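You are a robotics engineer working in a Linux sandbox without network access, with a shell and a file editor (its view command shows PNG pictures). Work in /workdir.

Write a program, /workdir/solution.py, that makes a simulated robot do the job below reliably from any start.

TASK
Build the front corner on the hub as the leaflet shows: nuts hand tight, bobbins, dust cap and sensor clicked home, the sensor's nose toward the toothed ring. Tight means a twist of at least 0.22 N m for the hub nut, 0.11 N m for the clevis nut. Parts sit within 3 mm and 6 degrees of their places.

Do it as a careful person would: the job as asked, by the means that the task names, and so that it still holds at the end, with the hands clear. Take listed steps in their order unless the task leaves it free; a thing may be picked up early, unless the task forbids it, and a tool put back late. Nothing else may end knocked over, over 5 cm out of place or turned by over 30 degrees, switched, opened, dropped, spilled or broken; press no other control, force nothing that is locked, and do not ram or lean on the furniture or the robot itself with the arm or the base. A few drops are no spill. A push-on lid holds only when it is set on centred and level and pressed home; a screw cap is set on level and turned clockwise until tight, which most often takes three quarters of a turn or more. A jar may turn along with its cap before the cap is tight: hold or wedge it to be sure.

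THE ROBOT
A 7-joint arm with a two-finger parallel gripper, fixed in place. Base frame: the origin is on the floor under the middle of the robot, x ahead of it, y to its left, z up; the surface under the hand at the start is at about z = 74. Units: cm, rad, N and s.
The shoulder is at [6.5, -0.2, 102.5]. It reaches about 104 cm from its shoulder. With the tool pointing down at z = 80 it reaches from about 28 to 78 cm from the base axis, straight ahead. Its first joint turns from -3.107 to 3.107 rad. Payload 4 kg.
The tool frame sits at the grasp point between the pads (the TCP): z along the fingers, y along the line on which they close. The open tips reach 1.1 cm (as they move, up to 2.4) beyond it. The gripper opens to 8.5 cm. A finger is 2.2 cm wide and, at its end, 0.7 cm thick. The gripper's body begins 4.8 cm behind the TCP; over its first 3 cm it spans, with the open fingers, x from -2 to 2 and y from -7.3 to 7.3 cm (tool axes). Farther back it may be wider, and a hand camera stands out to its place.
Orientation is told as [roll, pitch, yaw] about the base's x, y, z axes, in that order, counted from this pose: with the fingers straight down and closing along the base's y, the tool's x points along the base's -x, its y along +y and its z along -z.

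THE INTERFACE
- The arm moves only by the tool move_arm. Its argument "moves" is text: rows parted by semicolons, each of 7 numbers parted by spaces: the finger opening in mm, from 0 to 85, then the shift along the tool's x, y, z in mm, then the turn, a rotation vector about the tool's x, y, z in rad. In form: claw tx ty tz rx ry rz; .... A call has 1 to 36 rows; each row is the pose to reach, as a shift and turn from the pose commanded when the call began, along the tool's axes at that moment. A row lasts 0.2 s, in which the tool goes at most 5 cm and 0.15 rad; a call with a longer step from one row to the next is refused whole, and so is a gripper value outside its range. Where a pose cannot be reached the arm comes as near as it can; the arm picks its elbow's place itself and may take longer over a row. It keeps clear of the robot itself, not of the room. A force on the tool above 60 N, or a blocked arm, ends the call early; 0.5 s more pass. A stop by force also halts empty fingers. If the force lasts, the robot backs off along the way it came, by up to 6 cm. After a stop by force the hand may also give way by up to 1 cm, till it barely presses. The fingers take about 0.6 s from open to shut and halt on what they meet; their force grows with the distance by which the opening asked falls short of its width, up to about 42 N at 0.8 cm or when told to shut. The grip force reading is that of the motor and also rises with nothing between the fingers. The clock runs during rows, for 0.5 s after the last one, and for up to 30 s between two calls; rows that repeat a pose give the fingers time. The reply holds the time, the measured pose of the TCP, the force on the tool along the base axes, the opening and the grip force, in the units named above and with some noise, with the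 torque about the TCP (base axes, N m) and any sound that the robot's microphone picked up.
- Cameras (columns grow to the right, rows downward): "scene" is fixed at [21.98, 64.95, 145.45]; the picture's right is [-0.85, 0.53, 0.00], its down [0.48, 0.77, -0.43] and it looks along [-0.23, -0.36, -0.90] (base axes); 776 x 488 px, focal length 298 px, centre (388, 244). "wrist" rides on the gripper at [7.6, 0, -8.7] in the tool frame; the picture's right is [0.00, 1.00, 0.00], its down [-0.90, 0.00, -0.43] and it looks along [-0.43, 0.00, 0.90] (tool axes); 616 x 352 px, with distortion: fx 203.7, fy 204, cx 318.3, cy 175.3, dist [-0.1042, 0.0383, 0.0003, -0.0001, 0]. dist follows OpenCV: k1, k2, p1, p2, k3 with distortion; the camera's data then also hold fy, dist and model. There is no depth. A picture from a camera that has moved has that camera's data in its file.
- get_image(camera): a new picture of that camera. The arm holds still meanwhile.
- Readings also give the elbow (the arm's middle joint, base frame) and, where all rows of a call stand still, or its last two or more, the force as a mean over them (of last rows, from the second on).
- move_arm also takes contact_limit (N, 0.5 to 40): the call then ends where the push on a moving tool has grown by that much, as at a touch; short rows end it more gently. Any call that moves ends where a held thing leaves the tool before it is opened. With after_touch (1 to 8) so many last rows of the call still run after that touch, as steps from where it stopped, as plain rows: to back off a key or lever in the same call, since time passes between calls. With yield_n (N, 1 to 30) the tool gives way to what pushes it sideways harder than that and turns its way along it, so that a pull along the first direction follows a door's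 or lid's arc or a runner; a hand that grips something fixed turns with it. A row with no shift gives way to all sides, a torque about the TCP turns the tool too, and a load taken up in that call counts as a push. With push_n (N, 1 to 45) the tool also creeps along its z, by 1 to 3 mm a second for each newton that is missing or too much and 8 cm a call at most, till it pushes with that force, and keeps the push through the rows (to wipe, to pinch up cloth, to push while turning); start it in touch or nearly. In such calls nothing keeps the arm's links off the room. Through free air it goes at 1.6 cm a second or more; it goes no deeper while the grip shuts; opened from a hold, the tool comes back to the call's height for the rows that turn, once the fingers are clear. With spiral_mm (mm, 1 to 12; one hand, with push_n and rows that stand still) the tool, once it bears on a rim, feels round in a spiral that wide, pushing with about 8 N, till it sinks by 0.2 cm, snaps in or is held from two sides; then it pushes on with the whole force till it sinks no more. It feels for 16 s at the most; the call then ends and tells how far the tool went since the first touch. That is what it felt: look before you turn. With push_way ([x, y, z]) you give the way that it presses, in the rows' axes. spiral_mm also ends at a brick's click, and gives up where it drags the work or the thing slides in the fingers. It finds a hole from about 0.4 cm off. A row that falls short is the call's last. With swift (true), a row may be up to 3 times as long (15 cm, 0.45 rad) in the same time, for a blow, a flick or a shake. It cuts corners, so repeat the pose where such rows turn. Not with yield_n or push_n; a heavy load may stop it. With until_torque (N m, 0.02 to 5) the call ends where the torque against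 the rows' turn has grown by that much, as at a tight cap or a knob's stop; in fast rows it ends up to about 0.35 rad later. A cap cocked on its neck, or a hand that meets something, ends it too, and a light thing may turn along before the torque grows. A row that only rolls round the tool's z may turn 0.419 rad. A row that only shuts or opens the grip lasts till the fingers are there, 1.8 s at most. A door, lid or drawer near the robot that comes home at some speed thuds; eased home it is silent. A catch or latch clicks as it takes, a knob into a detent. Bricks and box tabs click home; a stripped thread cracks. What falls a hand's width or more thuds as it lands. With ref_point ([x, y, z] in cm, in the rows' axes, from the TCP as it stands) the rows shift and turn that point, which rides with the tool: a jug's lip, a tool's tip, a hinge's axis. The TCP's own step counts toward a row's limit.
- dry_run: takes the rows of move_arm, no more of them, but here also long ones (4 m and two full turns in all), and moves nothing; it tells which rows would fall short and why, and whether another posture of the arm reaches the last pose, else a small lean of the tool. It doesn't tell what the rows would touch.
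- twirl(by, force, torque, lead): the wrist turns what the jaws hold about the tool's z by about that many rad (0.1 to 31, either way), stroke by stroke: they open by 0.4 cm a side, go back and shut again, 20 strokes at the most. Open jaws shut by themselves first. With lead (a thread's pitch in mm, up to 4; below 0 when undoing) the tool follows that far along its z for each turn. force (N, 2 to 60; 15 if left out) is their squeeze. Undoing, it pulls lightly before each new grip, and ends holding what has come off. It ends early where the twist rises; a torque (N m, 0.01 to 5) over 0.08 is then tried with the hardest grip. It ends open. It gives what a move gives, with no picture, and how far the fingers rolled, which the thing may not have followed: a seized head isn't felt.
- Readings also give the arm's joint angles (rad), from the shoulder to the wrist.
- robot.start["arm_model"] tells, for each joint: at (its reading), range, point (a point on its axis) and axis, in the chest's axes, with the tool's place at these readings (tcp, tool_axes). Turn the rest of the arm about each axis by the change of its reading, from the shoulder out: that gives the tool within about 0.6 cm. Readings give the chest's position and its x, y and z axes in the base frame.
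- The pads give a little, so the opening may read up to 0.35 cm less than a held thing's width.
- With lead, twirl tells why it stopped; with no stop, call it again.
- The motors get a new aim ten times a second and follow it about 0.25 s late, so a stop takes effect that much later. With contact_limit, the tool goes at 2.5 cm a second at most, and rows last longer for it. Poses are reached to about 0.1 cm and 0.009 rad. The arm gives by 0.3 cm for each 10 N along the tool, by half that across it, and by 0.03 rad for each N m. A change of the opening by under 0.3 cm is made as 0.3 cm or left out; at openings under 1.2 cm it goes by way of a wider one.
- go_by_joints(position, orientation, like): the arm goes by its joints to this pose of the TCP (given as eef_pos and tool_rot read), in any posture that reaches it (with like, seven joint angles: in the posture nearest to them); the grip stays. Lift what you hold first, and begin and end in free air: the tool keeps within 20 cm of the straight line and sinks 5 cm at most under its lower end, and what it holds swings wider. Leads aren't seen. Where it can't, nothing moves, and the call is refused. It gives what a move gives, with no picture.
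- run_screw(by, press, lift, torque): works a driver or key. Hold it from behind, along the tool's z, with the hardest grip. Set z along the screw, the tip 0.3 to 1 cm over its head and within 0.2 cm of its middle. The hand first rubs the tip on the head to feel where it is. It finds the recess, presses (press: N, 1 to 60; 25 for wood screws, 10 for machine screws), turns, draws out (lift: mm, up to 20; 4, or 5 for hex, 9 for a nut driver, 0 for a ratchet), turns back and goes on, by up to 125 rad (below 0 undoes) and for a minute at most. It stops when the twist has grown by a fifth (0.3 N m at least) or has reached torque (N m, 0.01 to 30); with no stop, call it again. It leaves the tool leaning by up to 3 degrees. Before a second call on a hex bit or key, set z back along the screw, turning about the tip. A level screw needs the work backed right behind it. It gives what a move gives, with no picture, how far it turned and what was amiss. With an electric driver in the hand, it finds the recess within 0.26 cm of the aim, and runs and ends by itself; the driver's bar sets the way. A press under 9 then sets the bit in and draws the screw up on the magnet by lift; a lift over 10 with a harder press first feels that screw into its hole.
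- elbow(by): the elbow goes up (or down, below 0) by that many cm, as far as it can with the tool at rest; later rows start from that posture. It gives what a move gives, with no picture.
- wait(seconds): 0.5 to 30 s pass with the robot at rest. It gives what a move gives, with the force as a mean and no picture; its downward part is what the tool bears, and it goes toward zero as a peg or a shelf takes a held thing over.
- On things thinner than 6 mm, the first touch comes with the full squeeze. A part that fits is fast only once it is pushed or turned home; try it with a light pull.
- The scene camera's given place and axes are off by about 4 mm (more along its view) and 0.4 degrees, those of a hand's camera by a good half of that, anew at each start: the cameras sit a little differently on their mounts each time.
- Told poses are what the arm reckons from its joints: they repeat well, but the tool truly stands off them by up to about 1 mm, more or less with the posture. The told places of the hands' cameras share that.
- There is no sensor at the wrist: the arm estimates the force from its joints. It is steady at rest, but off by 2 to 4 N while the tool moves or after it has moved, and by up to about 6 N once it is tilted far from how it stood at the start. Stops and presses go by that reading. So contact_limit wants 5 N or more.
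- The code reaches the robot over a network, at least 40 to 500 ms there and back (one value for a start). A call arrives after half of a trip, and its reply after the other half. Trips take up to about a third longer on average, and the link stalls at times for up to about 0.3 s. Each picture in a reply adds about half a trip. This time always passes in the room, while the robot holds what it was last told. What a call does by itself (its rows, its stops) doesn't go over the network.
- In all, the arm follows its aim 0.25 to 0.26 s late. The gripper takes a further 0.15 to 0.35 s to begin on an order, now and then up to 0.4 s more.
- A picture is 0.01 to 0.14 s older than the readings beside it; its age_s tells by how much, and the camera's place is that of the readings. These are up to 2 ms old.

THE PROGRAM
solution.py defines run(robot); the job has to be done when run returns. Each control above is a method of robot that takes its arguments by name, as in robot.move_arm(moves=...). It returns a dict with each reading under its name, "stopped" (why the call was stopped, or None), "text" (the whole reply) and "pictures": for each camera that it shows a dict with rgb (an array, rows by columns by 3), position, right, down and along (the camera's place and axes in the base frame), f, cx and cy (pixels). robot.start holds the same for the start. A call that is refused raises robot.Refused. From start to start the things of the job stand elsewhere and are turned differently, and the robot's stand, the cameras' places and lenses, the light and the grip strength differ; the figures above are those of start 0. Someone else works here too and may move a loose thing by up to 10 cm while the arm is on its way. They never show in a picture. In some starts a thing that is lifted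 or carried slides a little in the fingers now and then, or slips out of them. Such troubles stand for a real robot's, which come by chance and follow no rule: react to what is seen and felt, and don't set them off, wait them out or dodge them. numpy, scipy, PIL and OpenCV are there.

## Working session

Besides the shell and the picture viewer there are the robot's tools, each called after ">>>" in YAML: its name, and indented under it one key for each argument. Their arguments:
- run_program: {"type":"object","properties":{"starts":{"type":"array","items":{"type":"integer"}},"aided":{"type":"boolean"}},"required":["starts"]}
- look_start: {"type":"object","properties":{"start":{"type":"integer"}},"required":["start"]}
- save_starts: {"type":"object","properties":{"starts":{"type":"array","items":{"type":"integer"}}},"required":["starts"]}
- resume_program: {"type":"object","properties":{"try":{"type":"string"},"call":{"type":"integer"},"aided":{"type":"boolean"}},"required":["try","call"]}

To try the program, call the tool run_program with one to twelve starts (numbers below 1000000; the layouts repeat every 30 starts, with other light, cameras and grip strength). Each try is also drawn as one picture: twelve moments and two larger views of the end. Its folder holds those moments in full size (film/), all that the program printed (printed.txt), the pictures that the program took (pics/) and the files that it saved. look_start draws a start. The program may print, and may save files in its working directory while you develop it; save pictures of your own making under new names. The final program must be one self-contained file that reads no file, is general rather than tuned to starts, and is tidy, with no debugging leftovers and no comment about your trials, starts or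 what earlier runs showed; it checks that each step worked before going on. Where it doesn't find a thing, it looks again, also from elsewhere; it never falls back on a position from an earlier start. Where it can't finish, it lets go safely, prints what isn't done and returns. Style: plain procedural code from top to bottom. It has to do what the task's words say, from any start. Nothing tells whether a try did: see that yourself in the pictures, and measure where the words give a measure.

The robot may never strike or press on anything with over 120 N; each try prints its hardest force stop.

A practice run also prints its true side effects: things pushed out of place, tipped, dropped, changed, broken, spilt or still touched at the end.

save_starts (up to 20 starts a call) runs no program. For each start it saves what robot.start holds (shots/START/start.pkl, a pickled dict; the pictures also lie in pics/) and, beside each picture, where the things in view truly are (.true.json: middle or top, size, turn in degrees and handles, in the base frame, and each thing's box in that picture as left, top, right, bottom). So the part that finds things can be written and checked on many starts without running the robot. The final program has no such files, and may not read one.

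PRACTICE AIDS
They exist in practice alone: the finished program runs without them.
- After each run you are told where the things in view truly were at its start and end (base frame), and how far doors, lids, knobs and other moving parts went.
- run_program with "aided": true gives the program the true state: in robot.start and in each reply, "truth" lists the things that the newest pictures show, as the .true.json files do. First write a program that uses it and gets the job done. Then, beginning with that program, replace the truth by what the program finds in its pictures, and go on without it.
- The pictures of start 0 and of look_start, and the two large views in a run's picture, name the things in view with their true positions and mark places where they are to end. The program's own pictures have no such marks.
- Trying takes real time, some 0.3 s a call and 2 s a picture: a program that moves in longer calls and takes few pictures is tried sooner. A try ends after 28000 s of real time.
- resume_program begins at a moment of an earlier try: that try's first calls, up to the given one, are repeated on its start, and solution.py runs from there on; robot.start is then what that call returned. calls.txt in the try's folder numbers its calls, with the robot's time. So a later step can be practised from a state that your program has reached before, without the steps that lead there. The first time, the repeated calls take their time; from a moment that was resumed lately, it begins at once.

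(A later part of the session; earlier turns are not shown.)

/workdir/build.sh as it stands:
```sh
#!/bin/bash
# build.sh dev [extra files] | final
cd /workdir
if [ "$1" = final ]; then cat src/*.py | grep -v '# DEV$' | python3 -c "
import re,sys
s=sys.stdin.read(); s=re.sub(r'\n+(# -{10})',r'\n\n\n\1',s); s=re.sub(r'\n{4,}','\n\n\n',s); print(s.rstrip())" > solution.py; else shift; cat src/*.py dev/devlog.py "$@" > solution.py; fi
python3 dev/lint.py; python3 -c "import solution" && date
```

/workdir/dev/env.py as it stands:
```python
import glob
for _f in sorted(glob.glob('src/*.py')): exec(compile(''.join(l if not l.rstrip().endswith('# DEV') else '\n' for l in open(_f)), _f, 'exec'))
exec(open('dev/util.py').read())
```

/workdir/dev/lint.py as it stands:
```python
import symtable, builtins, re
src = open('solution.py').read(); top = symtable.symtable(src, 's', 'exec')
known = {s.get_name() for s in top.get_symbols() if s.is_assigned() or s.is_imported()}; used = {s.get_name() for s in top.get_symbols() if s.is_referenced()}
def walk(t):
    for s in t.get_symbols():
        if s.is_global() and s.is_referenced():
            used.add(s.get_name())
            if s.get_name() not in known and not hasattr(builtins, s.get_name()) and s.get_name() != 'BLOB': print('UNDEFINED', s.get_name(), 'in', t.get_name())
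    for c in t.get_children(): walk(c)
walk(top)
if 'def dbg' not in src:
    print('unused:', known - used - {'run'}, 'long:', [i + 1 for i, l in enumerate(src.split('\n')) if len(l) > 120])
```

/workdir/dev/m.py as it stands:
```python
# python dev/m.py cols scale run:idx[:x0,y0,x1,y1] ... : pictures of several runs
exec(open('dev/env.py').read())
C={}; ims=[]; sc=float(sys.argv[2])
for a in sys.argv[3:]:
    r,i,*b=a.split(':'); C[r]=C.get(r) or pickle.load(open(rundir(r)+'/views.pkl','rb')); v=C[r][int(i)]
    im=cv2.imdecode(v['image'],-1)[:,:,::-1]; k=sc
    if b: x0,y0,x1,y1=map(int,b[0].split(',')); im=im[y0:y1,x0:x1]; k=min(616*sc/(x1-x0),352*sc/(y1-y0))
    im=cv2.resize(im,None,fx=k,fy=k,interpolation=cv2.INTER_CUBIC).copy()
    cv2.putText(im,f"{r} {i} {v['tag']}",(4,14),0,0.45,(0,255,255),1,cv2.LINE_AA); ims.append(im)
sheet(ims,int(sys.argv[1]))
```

>>> run_program:
  starts: [175,176,177,178,179,180,181,182]

```text
start 175: the program ran to its end; ended at 907 s after 476 calls; force stops 0; side effects: none; picture: runs/056_start175/film.png
truly, at the start (base frame, cm): floating brake disc middle [54.4, 37.8, 75.8], turned -91.0 degrees; seal ring middle [42.6, 23.6, 74.4], turned -99.0 degrees; wheel bearing middle [51.6, 22.4, 74.6], turned 177.0 degrees; bearing spacer middle [66.3, 4.5, 74.7], turned -141.0 degrees; front upright middle [71.1, -32.1, 76.9], turned 77.0 degrees; wheel bearing middle [63.2, 18.0, 74.6], turned 92.0 degrees; toothed speed ring middle [36.9, -1.4, 74.5], turned 6.0 degrees; camber shim middle [53.6, -36.4, 75.3], turned -17.0 degrees; ball joint clevis middle [39.3, -26.9, 74.6], turned -50.0 degrees; drive bobbin middle [34.5, 40.6, 75.4], turned -84.0 degrees; drive bobbin middle [35.0, 36.5, 75.4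], turned -84.0 degrees; drive bobbin middle [35.4, 32.3, 75.4], turned -84.0 degrees; drive bobbin middle [38.7, 41.1, 75.4], turned -84.0 degrees; drive bobbin middle [39.1, 36.9, 75.4], turned -84.0 degrees; drive bobbin middle [39.6, 32.7, 75.4], turned -84.0 degrees; hub nut middle [37.3, -11.4, 74.6], turned -67.0 degrees
truly, at the end (base frame, cm): floating brake disc middle [53.0, 5.0, 78.4], turned -30.0 degrees; seal ring middle [4.3, 18.6, 5.0], turned -82.0 degrees; wheel bearing middle [51.6, 22.4, 74.6], turned 177.0 degrees; bearing spacer middle [66.3, 4.5, 74.7], turned -141.0 degrees; front upright middle [71.1, -32.1, 76.9], turned 77.0 degrees; wheel bearing middle [63.2, 18.0, 74.6], turned 92.0 degrees; toothed speed ring middle [36.9, -1.4, 74.5], turned 6.0 degrees; camber shim middle [53.6, -36.4, 75.3], turned -17.0 degrees; ball joint clevis middle [39.3, -26.9, 74.6], turned -50.0 degrees; drive bobbin middle [47.4, 5.0, 78.7], turned -116.0 degrees; drive bobbin middle [50.2, 0.2, 78.7], turned -130.0 degrees; drive bobbin middle [55.8, 9.8, 78.7], turned -114.0 degrees; drive bobbin middle [58.6, 5.0, 78.7], turned -100.0 degrees; drive bobbin middle [55.8, 0.2, 78.7], turned 156.0 degrees; drive bobbin middle [50.2, 9.8, 78.7], turned -115.0 degrees; hub nut middle [37.3, -11.4, 74.6], turned -67.0 degrees
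Setback: FORCED drop at [-315. -180.   93.].
Setback: FORCED drop at [  1.   0. 178.].
Setback: the fingers met something on their way to the seal ring.
Setback: no seal ring is to be seen.
Stopped: there were too many setbacks in one step.
Not fitted: seal ring, bearing, spacer, upright, bearing, toothed ring, hub nut, dust cap, sensor, shim, clevis, clevis nut, clevis nut.

start 176: the program ran to its end; ended at 1479 s after 634 calls; force stops 0; side effects: none; picture: runs/056_start176/film.png
truly, at the start (base frame, cm): floating brake disc middle [21.1, 65.6, 75.8], turned -58.0 degrees; seal ring middle [16.4, 39.9, 74.4], turned -51.0 degrees; wheel bearing middle [23.5, 36.0, 74.6], turned -43.0 degrees; bearing spacer middle [29.3, 29.9, 74.7], turned -7.0 degrees; front upright middle [66.0, 29.8, 76.9], turned 160.0 degrees; wheel bearing middle [29.0, 50.5, 74.6], turned -28.0 degrees; toothed speed ring middle [41.8, 20.7, 74.5], turned -35.0 degrees; camber shim middle [66.2, 10.7, 75.3], turned 52.0 degrees; ball joint clevis middle [53.8, 5.2, 74.6], turned -51.0 degrees; drive bobbin middle [4.2, 55.4, 75.4], turned -55.0 degrees; drive bobbin middle [6.6, 51.9, 75.4], turned -55.0 degrees; drive bobbin middle [9.0, 48.5, 75.4], turned -55.0 degrees; drive bobbin middle [7.7, 57.7, 75.4], turned -55.0 degrees; drive bobbin middle [10.0, 54.3, 75.4], turned -55.0 degrees; drive bobbin middle [12.4, 50.8, 75.4], turned -55.0 degrees; hub nut middle [48.0, 14.7, 74.6], turned -32.0 degrees
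truly, at the end (base frame, cm): floating brake disc middle [41.0, 41.0, 78.4], turned 15.0 degrees; wheel bearing middle [41.0, 41.0, 83.5], turned -52.0 degrees; front upright middle [41.9, 40.2, 83.1], turned -45.0 degrees; toothed speed ring middle [41.0, 41.0, 84.7], turned -32.0 degrees; ball joint clevis middle [34.3, 47.8, 84.6], turned -45.0 degrees; drive bobbin middle [39.6, 46.4, 78.7], turned -26.0 degrees; drive bobbin middle [45.0, 45.0, 78.7], turned -101.0 degrees; drive bobbin middle [42.5, 35.6, 78.7], turned -82.0 degrees; drive bobbin middle [37.0, 37.1, 78.7], turned -25.0 degrees; drive bobbin middle [35.6, 42.5, 78.7], turned -55.0 degrees; drive bobbin middle [46.4, 39.6, 78.7], turned -160.0 degrees; hub nut middle [41.0, 41.0, 85.9], turned -45.0 degrees; dust cap middle [41.0, 41.0, 87.2], turned -36.0 degrees; speed sensor middle [44.0, 38.1, 84.3], turned -46.0 degrees; clevis nut middle [68.8, 3.1, 74.5], turned -7.0 degrees; clevis nut middle [73.4, 11.1, 74.5], turned -99.0 degrees
Setback: the bobbin slipped out of the fingers.
Setback: FORCED drop at [-279. -173.   79.].
Setback: the fingers did not close well on the seal ring.
Setback: FORCED drop at [ -6.  -2. 178.].
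Setback: the upright slipped out of the fingers.
Setback: the bearing slipped out of the fingers.
Setback: FORCED drop at [ 28. -27. 174.].
Setback: FORCED drop at [290. -63.  98.].
Setback: FORCED drop at [-47. -13. 174.].
Not fitted: clevis nut, clevis nut.

start 177: the program ran to its end; ended at 1273 s after 571 calls; force stops 0; side effects: none; picture: runs/056_start177/film.png
truly, at the start (base frame, cm): floating brake disc middle [69.4, 22.7, 75.8], turned -89.0 degrees; seal ring middle [49.6, 17.9, 74.4], turned -121.0 degrees; wheel bearing middle [46.4, 10.1, 74.6], turned -88.0 degrees; bearing spacer middle [40.3, 0.2, 74.7], turned 16.0 degrees; front upright middle [75.0, -35.8, 76.9], turned 114.0 degrees; wheel bearing middle [50.4, -1.5, 74.6], turned 24.0 degrees; toothed speed ring middle [46.1, -15.5, 74.5], turned -104.0 degrees; camber shim middle [58.6, -40.0, 75.3], turned -3.0 degrees; ball joint clevis middle [75.1, -16.5, 74.6], turned -169.0 degrees; drive bobbin middle [47.1, 36.8, 75.4], turned -87.0 degrees; drive bobbin middle [47.3, 32.6, 75.4], turned -87.0 degrees; drive bobbin middle [47.6, 28.5, 75.4], turned -87.0 degrees; drive bobbin middle [51.3, 37.1, 75.4], turned -87.0 degrees; drive bobbin middle [51.5, 32.9, 75.4], turned -87.0 degrees; drive bobbin middle [51.8, 28.7, 75.4], turned -87.0 degrees; hub nut middle [45.9, -28.7, 74.6], turned 45.0 degrees
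truly, at the end (base frame, cm): floating brake disc middle [63.0, 0.0, 78.4], turned -90.0 degrees; front upright middle [63.0, -1.3, 83.1], turned -91.0 degrees; wheel bearing middle [63.0, 0.0, 83.5], turned 172.0 degrees; toothed speed ring middle [63.0, 0.0, 84.7], turned -163.0 degrees; ball joint clevis middle [63.2, 9.6, 84.6], turned -91.0 degrees; drive bobbin middle [68.6, 0.0, 78.7], turned -146.0 degrees; drive bobbin middle [60.2, -4.9, 78.7], turned -104.0 degrees; drive bobbin middle [60.2, 4.8, 78.7], turned -161.0 degrees; drive bobbin middle [65.8, -4.9, 78.7], turned -147.0 degrees; drive bobbin middle [57.4, 0.0, 78.7], turned -100.0 degrees; drive bobbin middle [65.8, 4.8, 78.7], turned -87.0 degrees; hub nut middle [63.0, 0.0, 85.9], turned -8.0 degrees; dust cap middle [63.0, 0.0, 87.2], turned -75.0 degrees; speed sensor middle [63.0, -4.2, 84.3], turned -90.0 degrees; clevis nut middle [44.6, -42.0, 74.5], turned -97.0 degrees; clevis nut middle [50.5, -39.1, 74.5], turned -99.0 degrees
Setback: FORCED drop at [-327. -156.   78.].
Setback: FORCED drop at [ -0.  -0. 177.].
Setback: the fingers did not close well on the seal ring.
Setback: FORCED drop at [ 28. -30. 171.].
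Setback: FORCED drop at [281. -30.  97.].
Setback: FORCED drop at [-36.  13. 177.].
Setback: the clevis slipped out of the fingers.
Not fitted: clevis nut, clevis nut.

start 178: the program ran to its end; ended at 1210 s after 528 calls; force stops 0; side effects: none; picture: runs/056_start178/film.png
truly, at the start (base frame, cm): floating brake disc middle [28.5, 65.6, 75.8], turned -35.0 degrees; seal ring middle [21.9, 50.0, 74.4], turned -22.0 degrees; wheel bearing middle [34.6, 33.5, 74.6], turned -59.0 degrees; bearing spacer middle [44.0, 26.4, 74.7], turned -36.0 degrees; front upright middle [79.4, 21.7, 76.9], turned 105.0 degrees; wheel bearing middle [35.0, 47.4, 74.6], turned -164.0 degrees; toothed speed ring middle [50.2, 20.4, 74.5], turned 9.0 degrees; camber shim middle [72.6, 9.3, 75.3], turned 49.0 degrees; ball joint clevis middle [70.6, -5.4, 74.6], turned 180.0 degrees; drive bobbin middle [6.9, 56.8, 75.4], turned -34.0 degrees; drive bobbin middle [10.3, 54.5, 75.4], turned -34.0 degrees; drive bobbin middle [13.8, 52.2, 75.4], turned -34.0 degrees; drive bobbin middle [9.2, 60.3, 75.4], turned -34.0 degrees; drive bobbin middle [12.7, 58.0, 75.4], turned -34.0 degrees; drive bobbin middle [16.2, 55.7, 75.4], turned -34.0 degrees; hub nut middle [55.4, 12.6, 74.6], turned -21.0 degrees
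truly, at the end (base frame, cm): floating brake disc middle [48.1, 41.0, 78.4], turned -105.0 degrees; front upright middle [49.0, 40.2, 83.1], turned -45.0 degrees; wheel bearing middle [48.1, 41.0, 83.5], turned 102.0 degrees; toothed speed ring middle [48.1, 41.0, 84.7], turned -61.0 degrees; ball joint clevis middle [41.4, 48.0, 84.6], turned -45.0 degrees; drive bobbin middle [46.6, 46.4, 78.7], turned -5.0 degrees; drive bobbin middle [44.1, 37.1, 78.7], turned -125.0 degrees; drive bobbin middle [49.5, 35.6, 78.7], turned -64.0 degrees; drive bobbin middle [52.0, 45.0, 78.7], turned -34.0 degrees; drive bobbin middle [53.5, 39.6, 78.7], turned -65.0 degrees; drive bobbin middle [42.7, 42.5, 78.7], turned -65.0 degrees; hub nut middle [48.1, 41.0, 85.9], turned 15.0 degrees; dust cap middle [48.1, 41.0, 87.2], turned -33.0 degrees; speed sensor middle [51.0, 38.1, 84.3], turned -44.0 degrees; clevis nut middle [55.9, 5.1, 74.5], turned -22.0 degrees; clevis nut middle [64.0, -1.3, 74.5], turned -23.0 degrees
Setback: FORCED drop at [-321. -162.   79.].
Setback: FORCED drop at [-62. -32. 163.].
Setback: FORCED drop at [ -0.   0. 176.].
Setback: FORCED drop at [292. -44.  84.].
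Setback: FORCED drop at [132. -70. 130.].
Not fitted: clevis nut, clevis nut.

start 179: the program ran to its end; ended at 947 s after 487 calls; force stops 0; side effects: fc tone on the floor; picture: runs/056_start179/film.png
truly, at the start (base frame, cm): floating brake disc middle [71.3, 41.9, 75.8], turned -84.0 degrees; seal ring middle [58.6, 27.0, 74.4], turned 72.0 degrees; wheel bearing middle [70.6, 26.0, 74.6], turned -56.0 degrees; bearing spacer middle [54.5, 4.9, 74.7], turned 121.0 degrees; front upright middle [79.6, -16.9, 76.9], turned 80.0 degrees; wheel bearing middle [83.1, 29.9, 74.6], turned -172.0 degrees; toothed speed ring middle [50.5, -4.2, 74.5], turned -109.0 degrees; camber shim middle [68.9, -31.1, 75.3], turned -16.0 degrees; ball joint clevis middle [53.3, -21.3, 74.6], turned -22.0 degrees; drive bobbin middle [51.6, 46.2, 75.4], turned -104.0 degrees; drive bobbin middle [50.6, 42.1, 75.4], turned -104.0 degrees; drive bobbin middle [49.6, 38.0, 75.4], turned -104.0 degrees; drive bobbin middle [55.7, 45.2, 75.4], turned -104.0 degrees; drive bobbin middle [54.7, 41.1, 75.4], turned -104.0 degrees; drive bobbin middle [53.7, 37.0, 75.4], turned -104.0 degrees; hub nut middle [54.0, -11.4, 74.6], turned -94.0 degrees
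truly, at the end (base frame, cm): floating brake disc middle [68.0, 10.0, 78.4], turned 30.0 degrees; wheel bearing middle [68.0, 10.0, 84.0], turned -101.0 degrees; front upright middle [68.0, 8.7, 83.1], turned -90.0 degrees; toothed speed ring middle [43.4, 4.3, 0.5], turned -146.0 degrees; camber shim middle [68.9, -31.1, 75.3], turned -16.0 degrees; ball joint clevis middle [53.3, -21.3, 74.6], turned -22.0 degrees; drive bobbin middle [73.6, 10.0, 78.7], turned -119.0 degrees; drive bobbin middle [65.2, 5.1, 78.7], turned -116.0 degrees; drive bobbin middle [70.8, 14.8, 78.7], turned -117.0 degrees; drive bobbin middle [62.4, 10.0, 78.7], turned -88.0 degrees; drive bobbin middle [70.8, 5.1, 78.7], turned -165.0 degrees; drive bobbin middle [65.2, 14.8, 78.7], turned -120.0 degrees; hub nut middle [54.0, -11.4, 74.6], turned -94.0 degrees; dust cap middle [63.4, -7.8, 74.7], turned -93.0 degrees; speed sensor middle [61.8, -14.8, 76.3], turned -56.0 degrees; clevis nut middle [63.7, -32.8, 74.5], turned -111.0 degrees
Setback: the brake disc slipped out of the fingers.
Setback: FORCED drop at [-322. -174.   92.].
Setback: FORCED drop at [  0.   0. 177.].
Setback: FORCED drop at [  1.   1. 176.].
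Setback: no toothed ring is to be seen.
Stopped: there were too many setbacks in one step.
Not fitted: toothed ring, hub nut, dust cap, sensor, shim, clevis, clevis nut, clevis nut.

start 180: the program ran to its end; ended at 1157 s after 548 calls; force stops 0; side effects: none; picture: runs/056_start180/film.png
truly, at the start (base frame, cm): floating brake disc middle [22.6, 65.4, 75.8], turned -20.0 degrees; seal ring middle [12.8, 51.4, 74.4], turned -176.0 degrees; wheel bearing middle [29.4, 29.7, 74.6], turned -55.0 degrees; bearing spacer middle [22.8, 39.1, 74.7], turned 105.0 degrees; front upright middle [75.8, 32.1, 76.9], turned -79.0 degrees; wheel bearing middle [54.4, 48.0, 74.6], turned -110.0 degrees; toothed speed ring middle [38.9, 24.8, 74.5], turned -76.0 degrees; camber shim middle [68.6, 19.1, 75.3], turned 21.0 degrees; ball joint clevis middle [49.6, 12.0, 74.6], turned 87.0 degrees; drive bobbin middle [-2.0, 58.9, 75.4], turned -47.0 degrees; drive bobbin middle [0.9, 55.9, 75.4], turned -47.0 degrees; drive bobbin middle [3.8, 52.8, 75.4], turned -47.0 degrees; drive bobbin middle [1.1, 61.8, 75.4], turned -47.0 degrees; drive bobbin middle [4.0, 58.7, 75.4], turned -47.0 degrees; drive bobbin middle [6.8, 55.7, 75.4], turned -47.0 degrees; hub nut middle [43.1, 17.3, 74.6], turned -36.0 degrees
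truly, at the end (base frame, cm): floating brake disc middle [37.5, 44.6, 78.4], turned -45.0 degrees; front upright middle [38.4, 43.7, 83.1], turned -45.0 degrees; wheel bearing middle [37.5, 44.6, 83.5], turned -139.0 degrees; toothed speed ring middle [37.5, 44.5, 84.7], turned 106.0 degrees; ball joint clevis middle [30.8, 51.5, 84.6], turned -46.0 degrees; drive bobbin middle [41.4, 48.5, 78.7], turned -91.0 degrees; drive bobbin middle [38.9, 39.1, 78.7], turned -71.0 degrees; drive bobbin middle [36.0, 50.0, 78.7], turned -62.0 degrees; drive bobbin middle [42.9, 43.1, 78.7], turned -108.0 degrees; drive bobbin middle [32.1, 46.0, 78.7], turned -107.0 degrees; drive bobbin middle [33.5, 40.6, 78.7], turned -32.0 degrees; hub nut middle [37.5, 44.6, 85.9], turned 15.0 degrees; dust cap middle [37.5, 44.6, 87.2], turned -71.0 degrees; speed sensor middle [40.4, 41.6, 84.3], turned -46.0 degrees; clevis nut middle [60.5, 13.7, 74.5], turned -24.0 degrees; clevis nut middle [58.6, 20.2, 74.5], turned -163.0 degrees
Setback: FORCED drop at [-339. -178.   78.].
Setback: FORCED drop at [  0.   0. 178.].
Setback: FORCED drop at [ 28. -24. 176.].
Setback: FORCED drop at [239.  42.  82.].
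Setback: FORCED drop at [-58.  -7. 162.].
Not fitted: clevis nut, clevis nut.

start 181: the program ran to its end; ended at 1237 s after 543 calls; force stops 0; side effects: none; picture: runs/056_start181/film.png
truly, at the start (base frame, cm): floating brake disc middle [26.7, 67.6, 75.8], turned -31.0 degrees; seal ring middle [27.4, 46.4, 74.4], turned -47.0 degrees; wheel bearing middle [39.3, 57.1, 74.6], turned 170.0 degrees; bearing spacer middle [32.7, 38.8, 74.7], turned -138.0 degrees; front upright middle [75.8, 28.2, 76.9], turned -33.0 degrees; wheel bearing middle [37.1, 29.8, 74.6], turned 41.0 degrees; toothed speed ring middle [45.0, 22.9, 74.5], turned 118.0 degrees; camber shim middle [65.5, 10.0, 75.3], turned 47.0 degrees; ball joint clevis middle [75.5, -3.2, 74.6], turned -150.0 degrees; drive bobbin middle [11.0, 53.4, 75.4], turned -49.0 degrees; drive bobbin middle [13.8, 50.2, 75.4], turned -49.0 degrees; drive bobbin middle [16.5, 47.0, 75.4], turned -49.0 degrees; drive bobbin middle [14.2, 56.2, 75.4], turned -49.0 degrees; drive bobbin middle [17.0, 53.0, 75.4], turned -49.0 degrees; drive bobbin middle [19.7, 49.8, 75.4], turned -49.0 degrees; hub nut middle [55.9, 10.7, 74.6], turned -25.0 degrees
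truly, at the end (base frame, cm): floating brake disc middle [48.1, 41.0, 78.4], turned -105.0 degrees; wheel bearing middle [48.1, 41.0, 83.5], turned 130.0 degrees; front upright middle [49.0, 40.1, 83.2], turned -45.0 degrees; toothed speed ring middle [48.1, 41.0, 84.7], turned -73.0 degrees; ball joint clevis middle [41.5, 47.9, 84.6], turned -45.0 degrees; drive bobbin middle [52.0, 45.0, 78.7], turned -95.0 degrees; drive bobbin middle [49.5, 35.6, 78.7], turned -40.0 degrees; drive bobbin middle [46.6, 46.4, 78.7], turned -65.0 degrees; drive bobbin middle [53.5, 39.6, 78.7], turned -65.0 degrees; drive bobbin middle [44.1, 37.1, 78.7], turned -79.0 degrees; drive bobbin middle [42.7, 42.5, 78.7], turned -81.0 degrees; hub nut middle [48.1, 41.0, 85.9], turned 15.0 degrees; dust cap middle [48.1, 41.0, 87.2], turned -62.0 degrees; speed sensor middle [51.1, 38.0, 84.3], turned -45.0 degrees; clevis nut middle [74.3, 6.2, 74.5], turned -57.0 degrees; clevis nut middle [71.7, 16.1, 74.5], turned -26.0 degrees
Setback: the brake disc slipped out of the fingers.
Setback: FORCED drop at [-308. -177.   99.].
Setback: FORCED drop at [-10.  -6. 177.].
Setback: FORCED drop at [ -0.   1. 174.].
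Setback: FORCED drop at [285. -31.  97.].
Setback: FORCED drop at [ -5. -17. 174.].
Not fitted: clevis nut, clevis nut.

start 182: the program ran to its end; ended at 1116 s after 553 calls; force stops 0; side effects: none; picture: runs/056_start182/film.png
truly, at the start (base frame, cm): floating brake disc middle [17.7, 75.2, 75.8], turned -47.0 degrees; seal ring middle [10.1, 54.9, 74.4], turned -45.0 degrees; wheel bearing middle [29.2, 37.8, 74.6], turned -164.0 degrees; bearing spacer middle [19.6, 52.1, 74.7], turned 141.0 degrees; front upright middle [62.7, 38.2, 76.9], turned -13.0 degrees; wheel bearing middle [29.0, 65.4, 74.6], turned -126.0 degrees; toothed speed ring middle [40.0, 30.6, 74.5], turned -38.0 degrees; camber shim middle [61.2, 19.0, 75.3], turned 43.0 degrees; ball joint clevis middle [66.7, 12.5, 74.6], turned -33.0 degrees; drive bobbin middle [-3.1, 66.4, 75.4], turned -27.0 degrees; drive bobbin middle [0.6, 64.5, 75.4], turned -27.0 degrees; drive bobbin middle [4.3, 62.6, 75.4], turned -27.0 degrees; drive bobbin middle [-1.2, 70.2, 75.4], turned -27.0 degrees; drive bobbin middle [2.5, 68.2, 75.4], turned -27.0 degrees; drive bobbin middle [6.3, 66.3, 75.4], turned -27.0 degrees; hub nut middle [45.8, 22.4, 74.6], turned -46.0 degrees
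truly, at the end (base frame, cm): floating brake disc middle [37.5, 51.6, 78.4], turned 15.0 degrees; front upright middle [38.4, 50.7, 83.2], turned -46.0 degrees; wheel bearing middle [37.5, 51.6, 83.5], turned -141.0 degrees; toothed speed ring middle [37.5, 51.6, 84.7], turned -58.0 degrees; ball joint clevis middle [30.9, 58.5, 84.6], turned -46.0 degrees; drive bobbin middle [38.9, 46.2, 78.7], turned -56.0 degrees; drive bobbin middle [36.0, 57.0, 78.7], turned -72.0 degrees; drive bobbin middle [32.1, 53.1, 78.7], turned -13.0 degrees; drive bobbin middle [33.5, 47.7, 78.7], turned -13.0 degrees; drive bobbin middle [41.4, 55.6, 78.7], turned -27.0 degrees; drive bobbin middle [42.9, 50.2, 78.7], turned -104.0 degrees; hub nut middle [37.5, 51.6, 85.9], turned -45.0 degrees; dust cap middle [37.5, 51.6, 87.2], turned 38.0 degrees; speed sensor middle [40.5, 48.7, 84.3], turned -47.0 degrees; clevis nut middle [49.4, 13.5, 74.5], turned -45.0 degrees; clevis nut middle [50.6, 20.0, 74.5], turned -80.0 degrees
Setback: FORCED drop at [-391. -182.   80.].
Setback: FORCED drop at [-55. -44. 163.].
Setback: the seal ring is not in the fingers as it was.
Setback: FORCED drop at [  1.  -1. 176.].
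Setback: FORCED drop at [290. -58.  84.].
Setback: FORCED drop at [-44.  -2. 172.].
Not fitted: clevis nut, clevis nut.
```

```bash
cd /workdir; sed -n '/FORCED drop at \[  1.   0. 178/,$p' runs/056_start175/log.txt | sed 's/  */ /g; s/ q=[^ ]*//; s/ M=[^ ]*//' | grep -v "drive<travel" | cut -c1-150 | head -34
```

```text
SETBACK FORCED drop at [ 1. 0. 178.]
 #230 picture 52 persist
 #231 t=423 set_claw<regroup p=0.8,0.3,176.4 w=-0.10 F=0.8,1.0,0.1 o=63.2 g=0 heard: thud, thud
 #232 t=425 drive<move p=-0.1,0.6,205.4 w=-0.11 F=-0.3,-0.4,-1.2 o=63.2 g=0 
 #234 picture 53 look_around<search
 #236 picture 54 look_around<search
 #238 picture 55 look_around<search
RES seal ring 0.29 [ 0.19 0.89 67.88] lean 0.024 yaw 0.0 colour 0.23
 #240 picture 56 look_around<lookouts
 #242 picture 57 look_around<lookouts
 #244 picture 58 look_around<lookouts
 #246 picture 59 look_around<search
 #248 picture 60 look_around<search
 #250 picture 61 look_around<search
 spill 0.17
 edges 0.32 [ 0.05 -0.99 0.12]
NOTE examine seal ring -0.55 at [-0. 6. 87.] [ 0.05 -1. 0. ] over 62.0
 #252 picture 62 look_around<search
 #254 picture 63 look_around<search
 #256 picture 64 look_around<search
 spill 0.06
 edges 0.35 [-0.24 0.97 0.08]
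NOTE examine seal ring -0.29 at [-1. 2. 78.] [-0.24 0.97 0. ] over 52.7
 #258 picture 65 survey<lookouts
 #259 t=475 drive<move p=119.6,-171.5,192.4 w=0.23 F=-0.4,-0.2,-0.9 o=85.3 g=0 
 #260 picture 66 survey<lookouts
 #261 t=478 drive<move p=450.2,-170.6,192.6 w=0.93 F=-0.4,0.3,0.1 o=85.3 g=0 
 #262 picture 67 survey<lookouts
 #263 t=481 drive<move p=448.8,50.0,219.4 w=0.65 F=0.5,0.8,0.3 o=85.3 g=0 
 #264 picture 68 survey<lookouts
 #265 t=484 drive<move p=120.0,47.4,219.5 w=0.14 F=2.1,-0.3,-0.9 o=85.3 g=0 
 #266 picture 69 survey<lookouts
 #267 t=487 drive<move p=-209.9,48.5,217.4 w=-0.46 F=-0.3,-0.6,0.7 o=85.3 g=0 
 #268 picture 70 survey<lookouts
```

```bash
cd /workdir && sed -n '/picture 70 /,/^SETBACK the fingers met/p' runs/056_start175/log.txt | sed 's/  */ /g; s/ q=[^ ]*//; s/ M=[^ ]*//' | grep -v "drive<travel\|spill\|picture" | cut -c1-150 | head -24; grep "truly\|seal" runs/056_start175/printed.txt | head -3; python3 dev/m.py 3 0.75 056_start175:54 056_start175:65 056_start175:66
```

```text
 edges 0.41 [ 0.15 -0.94 0.31]
NOTE examine seal ring -0.16 at [101. -1. 34.] [ 0.15 -0.94 0.31] over 9.7
 edges 0.08 [-0.32 -0.93 0.17]
NOTE examine seal ring -1.19 at [ 170. -160. -32.] [-0.33 -0.94 0. ] over -57.2
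 edges 0.33 [0.07 0.98 0.16]
NOTE examine seal ring -0.09 at [107. -1. 44.] [0.07 1. 0. ] over 19.0
 edges 0.2 [-0.98 0.07 0.17]
NOTE examine seal ring 0.3 at [ 13. -48. 36.] [-1. 0.07 0. ] over 11.5
 edges 0.09 [-0.79 0.61 -0.01]
NOTE examine seal ring -0.99 at [-150. -13. -69.] [-0.79 0.61 -0. ] over -93.9
 edges 0.25 [-0.25 -0.96 0.11]
NOTE examine seal ring -0.5 at [62. 35. 32.] [-0.25 -0.97 0. ] over 7.3
 edges 0.28 [-0.02 -0.98 0.19]
NOTE examine seal ring -0.47 at [ 57. -46. 29.] [-0.02 -1. 0. ] over 4.4
 edges 0.29
NOTE examine seal ring -0.58 at [ 62. 62. -75.] [0.26 0.32 0.91] over -87.5
 edges 0.27 [ 0.23 -0.96 0.17]
NOTE examine seal ring 0.5 at [76. -2. 19.] [ 0.24 -0.97 0. ] over -6.1
 plan seal ring inf lean None
NOTE retrieve 140.1 tilt 0.0 wrist -1.28 width 6.8
 #342 t=641 lower<feel_down_to p=76.0,-2.8,102.9 w=-1.27 F=-0.4,-0.0,0.5 o=22.5 g=0 
 #343 t=643 lower<retrieve p=76.1,-2.3,71.4 w=-1.27 F=-0.4,-0.8,2.0 o=22.5 g=0 stopped in row 5: touch
 miss [-0.79 -0.05 28.1 -0.94 -3.87 5.69]
SETBACK the fingers met something on their way to the seal ring
Setback: the fingers met something on their way to the seal ring.
Setback: no seal ring is to be seen.
Not fitted: seal ring, bearing, spacer, upright, bearing, toothed ring, hub nut, dust cap, sensor, shim, clevis, clevis nut, clevis nut.
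```

View /workdir/view/a.jpg

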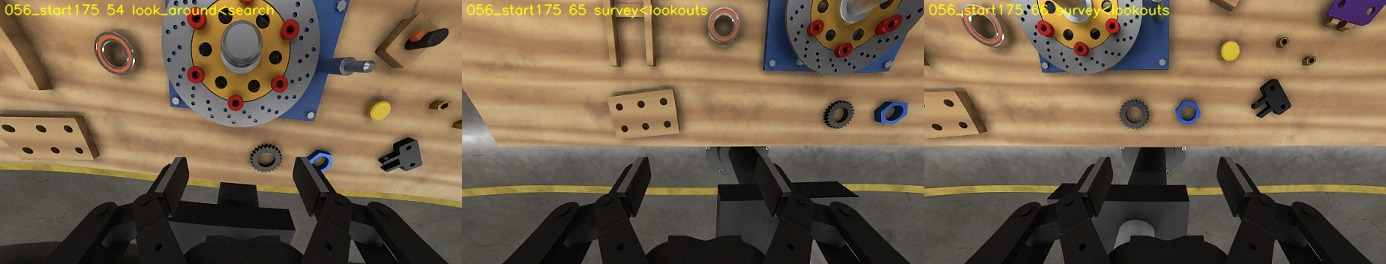

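```bash
cd /workdir && bash build.sh final && diff solution.py /tmp/solution_054.py; cp solution.py /tmp/solution_057.py; rm -rf /tmp/src_057; cp -r src /tmp/src_057
```

```text
unused: set() long: []
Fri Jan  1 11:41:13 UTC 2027
1111c1111
<     possible = over > -7 and solid(job['fixtures'], hull).mean() < 0.3
---
>     possible = over > -7 and solid(things, hull).mean() < 0.3
```

>>> run_program:
  starts: [146,166,183,189]

```text
start 146: the program ran to its end; ended at 1276 s after 410 calls; force stops 0; side effects: none; picture: runs/057_start146/film.png
truly, at the start (base frame, cm): floating brake disc middle [21.1, 65.6, 75.8], turned -58.0 degrees; seal ring middle [16.4, 39.9, 74.4], turned -51.0 degrees; wheel bearing middle [23.5, 36.0, 74.6], turned -43.0 degrees; bearing spacer middle [29.3, 29.9, 74.7], turned -7.0 degrees; front upright middle [66.0, 29.8, 76.9], turned 160.0 degrees; wheel bearing middle [29.0, 50.5, 74.6], turned -28.0 degrees; toothed speed ring middle [41.8, 20.7, 74.5], turned -35.0 degrees; camber shim middle [66.2, 10.7, 75.3], turned 52.0 degrees; ball joint clevis middle [53.8, 5.2, 74.6], turned -51.0 degrees; hub nut middle [48.0, 14.7, 74.6], turned -32.0 degrees; dust cap middle [51.4, 24.2, 74.7], turned -39.0 degrees; speed sensor middle [56.9, 16.3, 76.3], turned -42.0 degrees; clevis nut middle [68.8, 3.1, 74.5], turned -7.0 degrees; clevis nut middle [73.4, 11.1, 74.5], turned -99.0 degrees; sensor rest middle [57.1, 16.0, 74.8], turned -42.0 degrees; shim rest middle [66.1, 10.7, 74.6], turned -38.0 degrees
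truly, at the end (base frame, cm): floating brake disc middle [41.0, 41.0, 78.4], turned 15.0 degrees; wheel bearing middle [41.0, 41.0, 83.5], turned -105.0 degrees; front upright middle [42.0, 40.1, 83.2], turned -45.0 degrees; toothed speed ring middle [41.0, 41.0, 84.7], turned -33.0 degrees; camber shim middle [35.4, 46.6, 83.8], turned 136.0 degrees; ball joint clevis middle [34.2, 47.8, 84.6], turned -45.0 degrees; drive bobbin middle [42.5, 35.6, 78.7], turned -41.0 degrees; drive bobbin middle [39.6, 46.4, 78.7], turned -86.0 degrees; drive bobbin middle [37.0, 37.1, 78.7], turned -71.0 degrees; drive bobbin middle [46.4, 39.6, 78.7], turned -145.0 degrees; drive bobbin middle [35.6, 42.5, 78.7], turned -64.0 degrees; drive bobbin middle [45.0, 45.0, 78.7], turned -55.0 degrees; hub nut middle [41.0, 41.0, 85.9], turned -45.0 degrees; dust cap middle [41.0, 41.0, 87.2], turned -37.0 degrees; speed sensor middle [44.0, 38.1, 84.3], turned -46.0 degrees; clevis nut middle [37.0, 48.2, 85.7], turned 1.0 degrees
All parts are fitted.

start 166: the program ran to its end; ended at 1242 s after 426 calls; force stops 0; side effects: none; picture: runs/057_start166/film.png
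truly, at the start (base frame, cm): floating brake disc middle [11.7, 68.1, 75.8], turned -47.0 degrees; seal ring middle [11.6, 45.2, 74.4], turned -11.0 degrees; wheel bearing middle [19.0, 54.3, 74.6], turned -112.0 degrees; bearing spacer middle [24.0, 60.9, 74.7], turned -27.0 degrees; front upright middle [56.7, 27.5, 76.9], turned 114.0 degrees; wheel bearing middle [20.4, 29.8, 74.6], turned -27.0 degrees; toothed speed ring middle [25.3, 23.5, 74.5], turned -45.0 degrees; camber shim middle [53.8, 13.2, 75.3], turned 39.0 degrees; ball joint clevis middle [60.8, 0.1, 74.6], turned -97.0 degrees; drive bobbin middle [-4.3, 53.1, 75.4], turned -49.0 degrees; drive bobbin middle [-1.6, 50.0, 75.4], turned -49.0 degrees; drive bobbin middle [1.2, 46.8, 75.4], turned -49.0 degrees; drive bobbin middle [-1.2, 55.9, 75.4], turned -49.0 degrees; drive bobbin middle [1.6, 52.7, 75.4], turned -49.0 degrees; drive bobbin middle [4.3, 49.6, 75.4], turned -49.0 degrees; hub nut middle [38.7, 16.4, 74.6], turned -44.0 degrees
truly, at the end (base frame, cm): floating brake disc middle [30.4, 44.5, 78.4], turned 15.0 degrees; front upright middle [31.3, 43.7, 83.2], turned -45.0 degrees; wheel bearing middle [30.4, 44.6, 83.5], turned -72.0 degrees; toothed speed ring middle [30.4, 44.5, 84.7], turned -47.0 degrees; ball joint clevis middle [23.7, 51.4, 84.6], turned -45.0 degrees; drive bobbin middle [26.4, 40.6, 78.7], turned -65.0 degrees; drive bobbin middle [31.8, 39.1, 78.7], turned -49.0 degrees; drive bobbin middle [28.9, 50.0, 78.7], turned -64.0 degrees; drive bobbin middle [35.8, 43.1, 78.7], turned -107.0 degrees; drive bobbin middle [25.0, 46.0, 78.7], turned -124.0 degrees; drive bobbin middle [34.4, 48.5, 78.7], turned -33.0 degrees; hub nut middle [30.4, 44.6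, 85.9], turned -46.0 degrees; dust cap middle [30.4, 44.6, 87.2], turned -142.0 degrees; speed sensor middle [33.4, 41.7, 84.3], turned -45.0 degrees; clevis nut middle [23.2, 48.8, 85.7], turned -57.0 degrees; clevis nut middle [26.4, 51.9, 85.7], turned -118.0 degrees
Setback: the clevis nut has slid in the fingers.
All parts are fitted.

start 183: the program ran to its end; ended at 1279 s after 461 calls; force stops 0; side effects: none; picture: runs/057_start183/film.png
truly, at the start (base frame, cm): floating brake disc middle [16.5, 63.0, 75.8], turned -52.0 degrees; seal ring middle [10.1, 42.6, 74.4], turned -31.0 degrees; wheel bearing middle [27.7, 51.8, 74.6], turned -127.0 degrees; bearing spacer middle [18.8, 35.2, 74.7], turned -57.0 degrees; front upright middle [72.8, 16.4, 76.9], turned -2.0 degrees; wheel bearing middle [24.4, 28.5, 74.6], turned -171.0 degrees; toothed speed ring middle [36.3, 15.1, 74.5], turned -28.0 degrees; camber shim middle [49.8, 5.1, 75.3], turned 75.0 degrees; ball joint clevis middle [58.8, -7.2, 74.6], turned -141.0 degrees; hub nut middle [51.4, 17.4, 74.6], turned -39.0 degrees; dust cap middle [31.1, 23.0, 74.7], turned -44.0 degrees; speed sensor middle [57.0, 27.3, 76.3], turned -55.0 degrees; clevis nut middle [59.0, 6.9, 74.5], turned -63.0 degrees; clevis nut middle [64.8, 0.3, 74.5], turned -23.0 degrees; sensor rest middle [57.2, 27.0, 74.8], turned -55.0 degrees
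truly, at the end (base frame, cm): floating brake disc middle [37.5, 37.5, 78.4], turned 15.0 degrees; wheel bearing middle [37.5, 37.5, 83.5], turned -159.0 degrees; front upright middle [38.4, 36.7, 83.2], turned -45.0 degrees; toothed speed ring middle [37.4, 37.5, 84.7], turned -33.0 degrees; camber shim middle [31.8, 43.2, 83.8], turned 134.0 degrees; ball joint clevis middle [30.6, 44.4, 84.6], turned -46.0 degrees; drive bobbin middle [36.0, 42.9, 78.7], turned -69.0 degrees; drive bobbin middle [33.5, 33.5, 78.7], turned -69.0 degrees; drive bobbin middle [38.9, 32.1, 78.7], turned -70.0 degrees; drive bobbin middle [41.4, 41.4, 78.7], turned -69.0 degrees; drive bobbin middle [42.9, 36.0, 78.7], turned -144.0 degrees; drive bobbin middle [32.1, 38.9, 78.7], turned -98.0 degrees; hub nut middle [37.5, 37.5, 85.9], turned 75.0 degrees; dust cap middle [37.5, 37.5, 87.2], turned -44.0 degrees; speed sensor middle [40.4, 34.6, 84.3], turned -47.0 degrees; clevis nut middle [30.3, 41.7, 85.7], turned -56.0 degrees
Setback: the upright slipped out of the fingers.
Setback: the fingers did not close well on the hub nut.
All parts are fitted.

start 189: the program ran to its end; ended at 1220 s after 406 calls; force stops 0; side effects: none; picture: runs/057_start189/film.png
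truly, at the start (base frame, cm): floating brake disc middle [54.4, 36.7, 75.8], turned -88.0 degrees; seal ring middle [50.2, 21.9, 74.4], turned -115.0 degrees; wheel bearing middle [35.0, 17.1, 74.6], turned -85.0 degrees; bearing spacer middle [54.1, -12.4, 74.7], turned -156.0 degrees; front upright middle [70.4, -25.4, 76.9], turned 15.0 degrees; wheel bearing middle [37.7, 4.6, 74.6], turned 36.0 degrees; toothed speed ring middle [38.3, -6.8, 74.5], turned -90.0 degrees; camber shim middle [48.5, -30.4, 75.3], turned 12.0 degrees; ball joint clevis middle [44.0, -45.7, 74.6], turned -54.0 degrees; drive bobbin middle [35.9, 44.2, 75.4], turned -87.0 degrees; drive bobbin middle [36.1, 40.0, 75.4], turned -87.0 degrees; drive bobbin middle [36.3, 35.8, 75.4], turned -87.0 degrees; drive bobbin middle [40.1, 44.4, 75.4], turned -87.0 degrees; drive bobbin middle [40.3, 40.2, 75.4], turned -87.0 degrees; drive bobbin middle [40.5, 36.0, 75.4], turned -87.0 degrees; hub nut middle [43.1, -23.1, 74.6], turned -90.0 degrees
truly, at the end (base frame, cm): floating brake disc middle [53.0, 5.0, 78.4], turned -30.0 degrees; front upright middle [53.0, 3.7, 83.2], turned -90.0 degrees; wheel bearing middle [53.0, 5.0, 83.5], turned 79.0 degrees; toothed speed ring middle [53.0, 5.0, 84.7], turned -92.0 degrees; ball joint clevis middle [53.0, 14.6, 84.6], turned -90.0 degrees; drive bobbin middle [47.4, 5.0, 78.7], turned -116.0 degrees; drive bobbin middle [55.8, 9.8, 78.7], turned -117.0 degrees; drive bobbin middle [50.2, 0.1, 78.7], turned -87.0 degrees; drive bobbin middle [50.2, 9.8, 78.7], turned -117.0 degrees; drive bobbin middle [55.8, 0.1, 78.7], turned -161.0 degrees; drive bobbin middle [58.6, 5.0, 78.7], turned -87.0 degrees; hub nut middle [53.0, 5.0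, 85.9], turned -124.0 degrees; dust cap middle [53.0, 5.0, 87.2], turned -107.0 degrees; speed sensor middle [53.0, 0.8, 84.3], turned -90.0 degrees; clevis nut middle [50.8, 13.0, 85.7], turned -40.0 degrees; clevis nut middle [55.2, 13.0, 85.7], turned -40.0 degrees
All parts are fitted.
```

```bash
cd /workdir && cmp solution.py /tmp/solution_057.py
```

```text
(no output)
```

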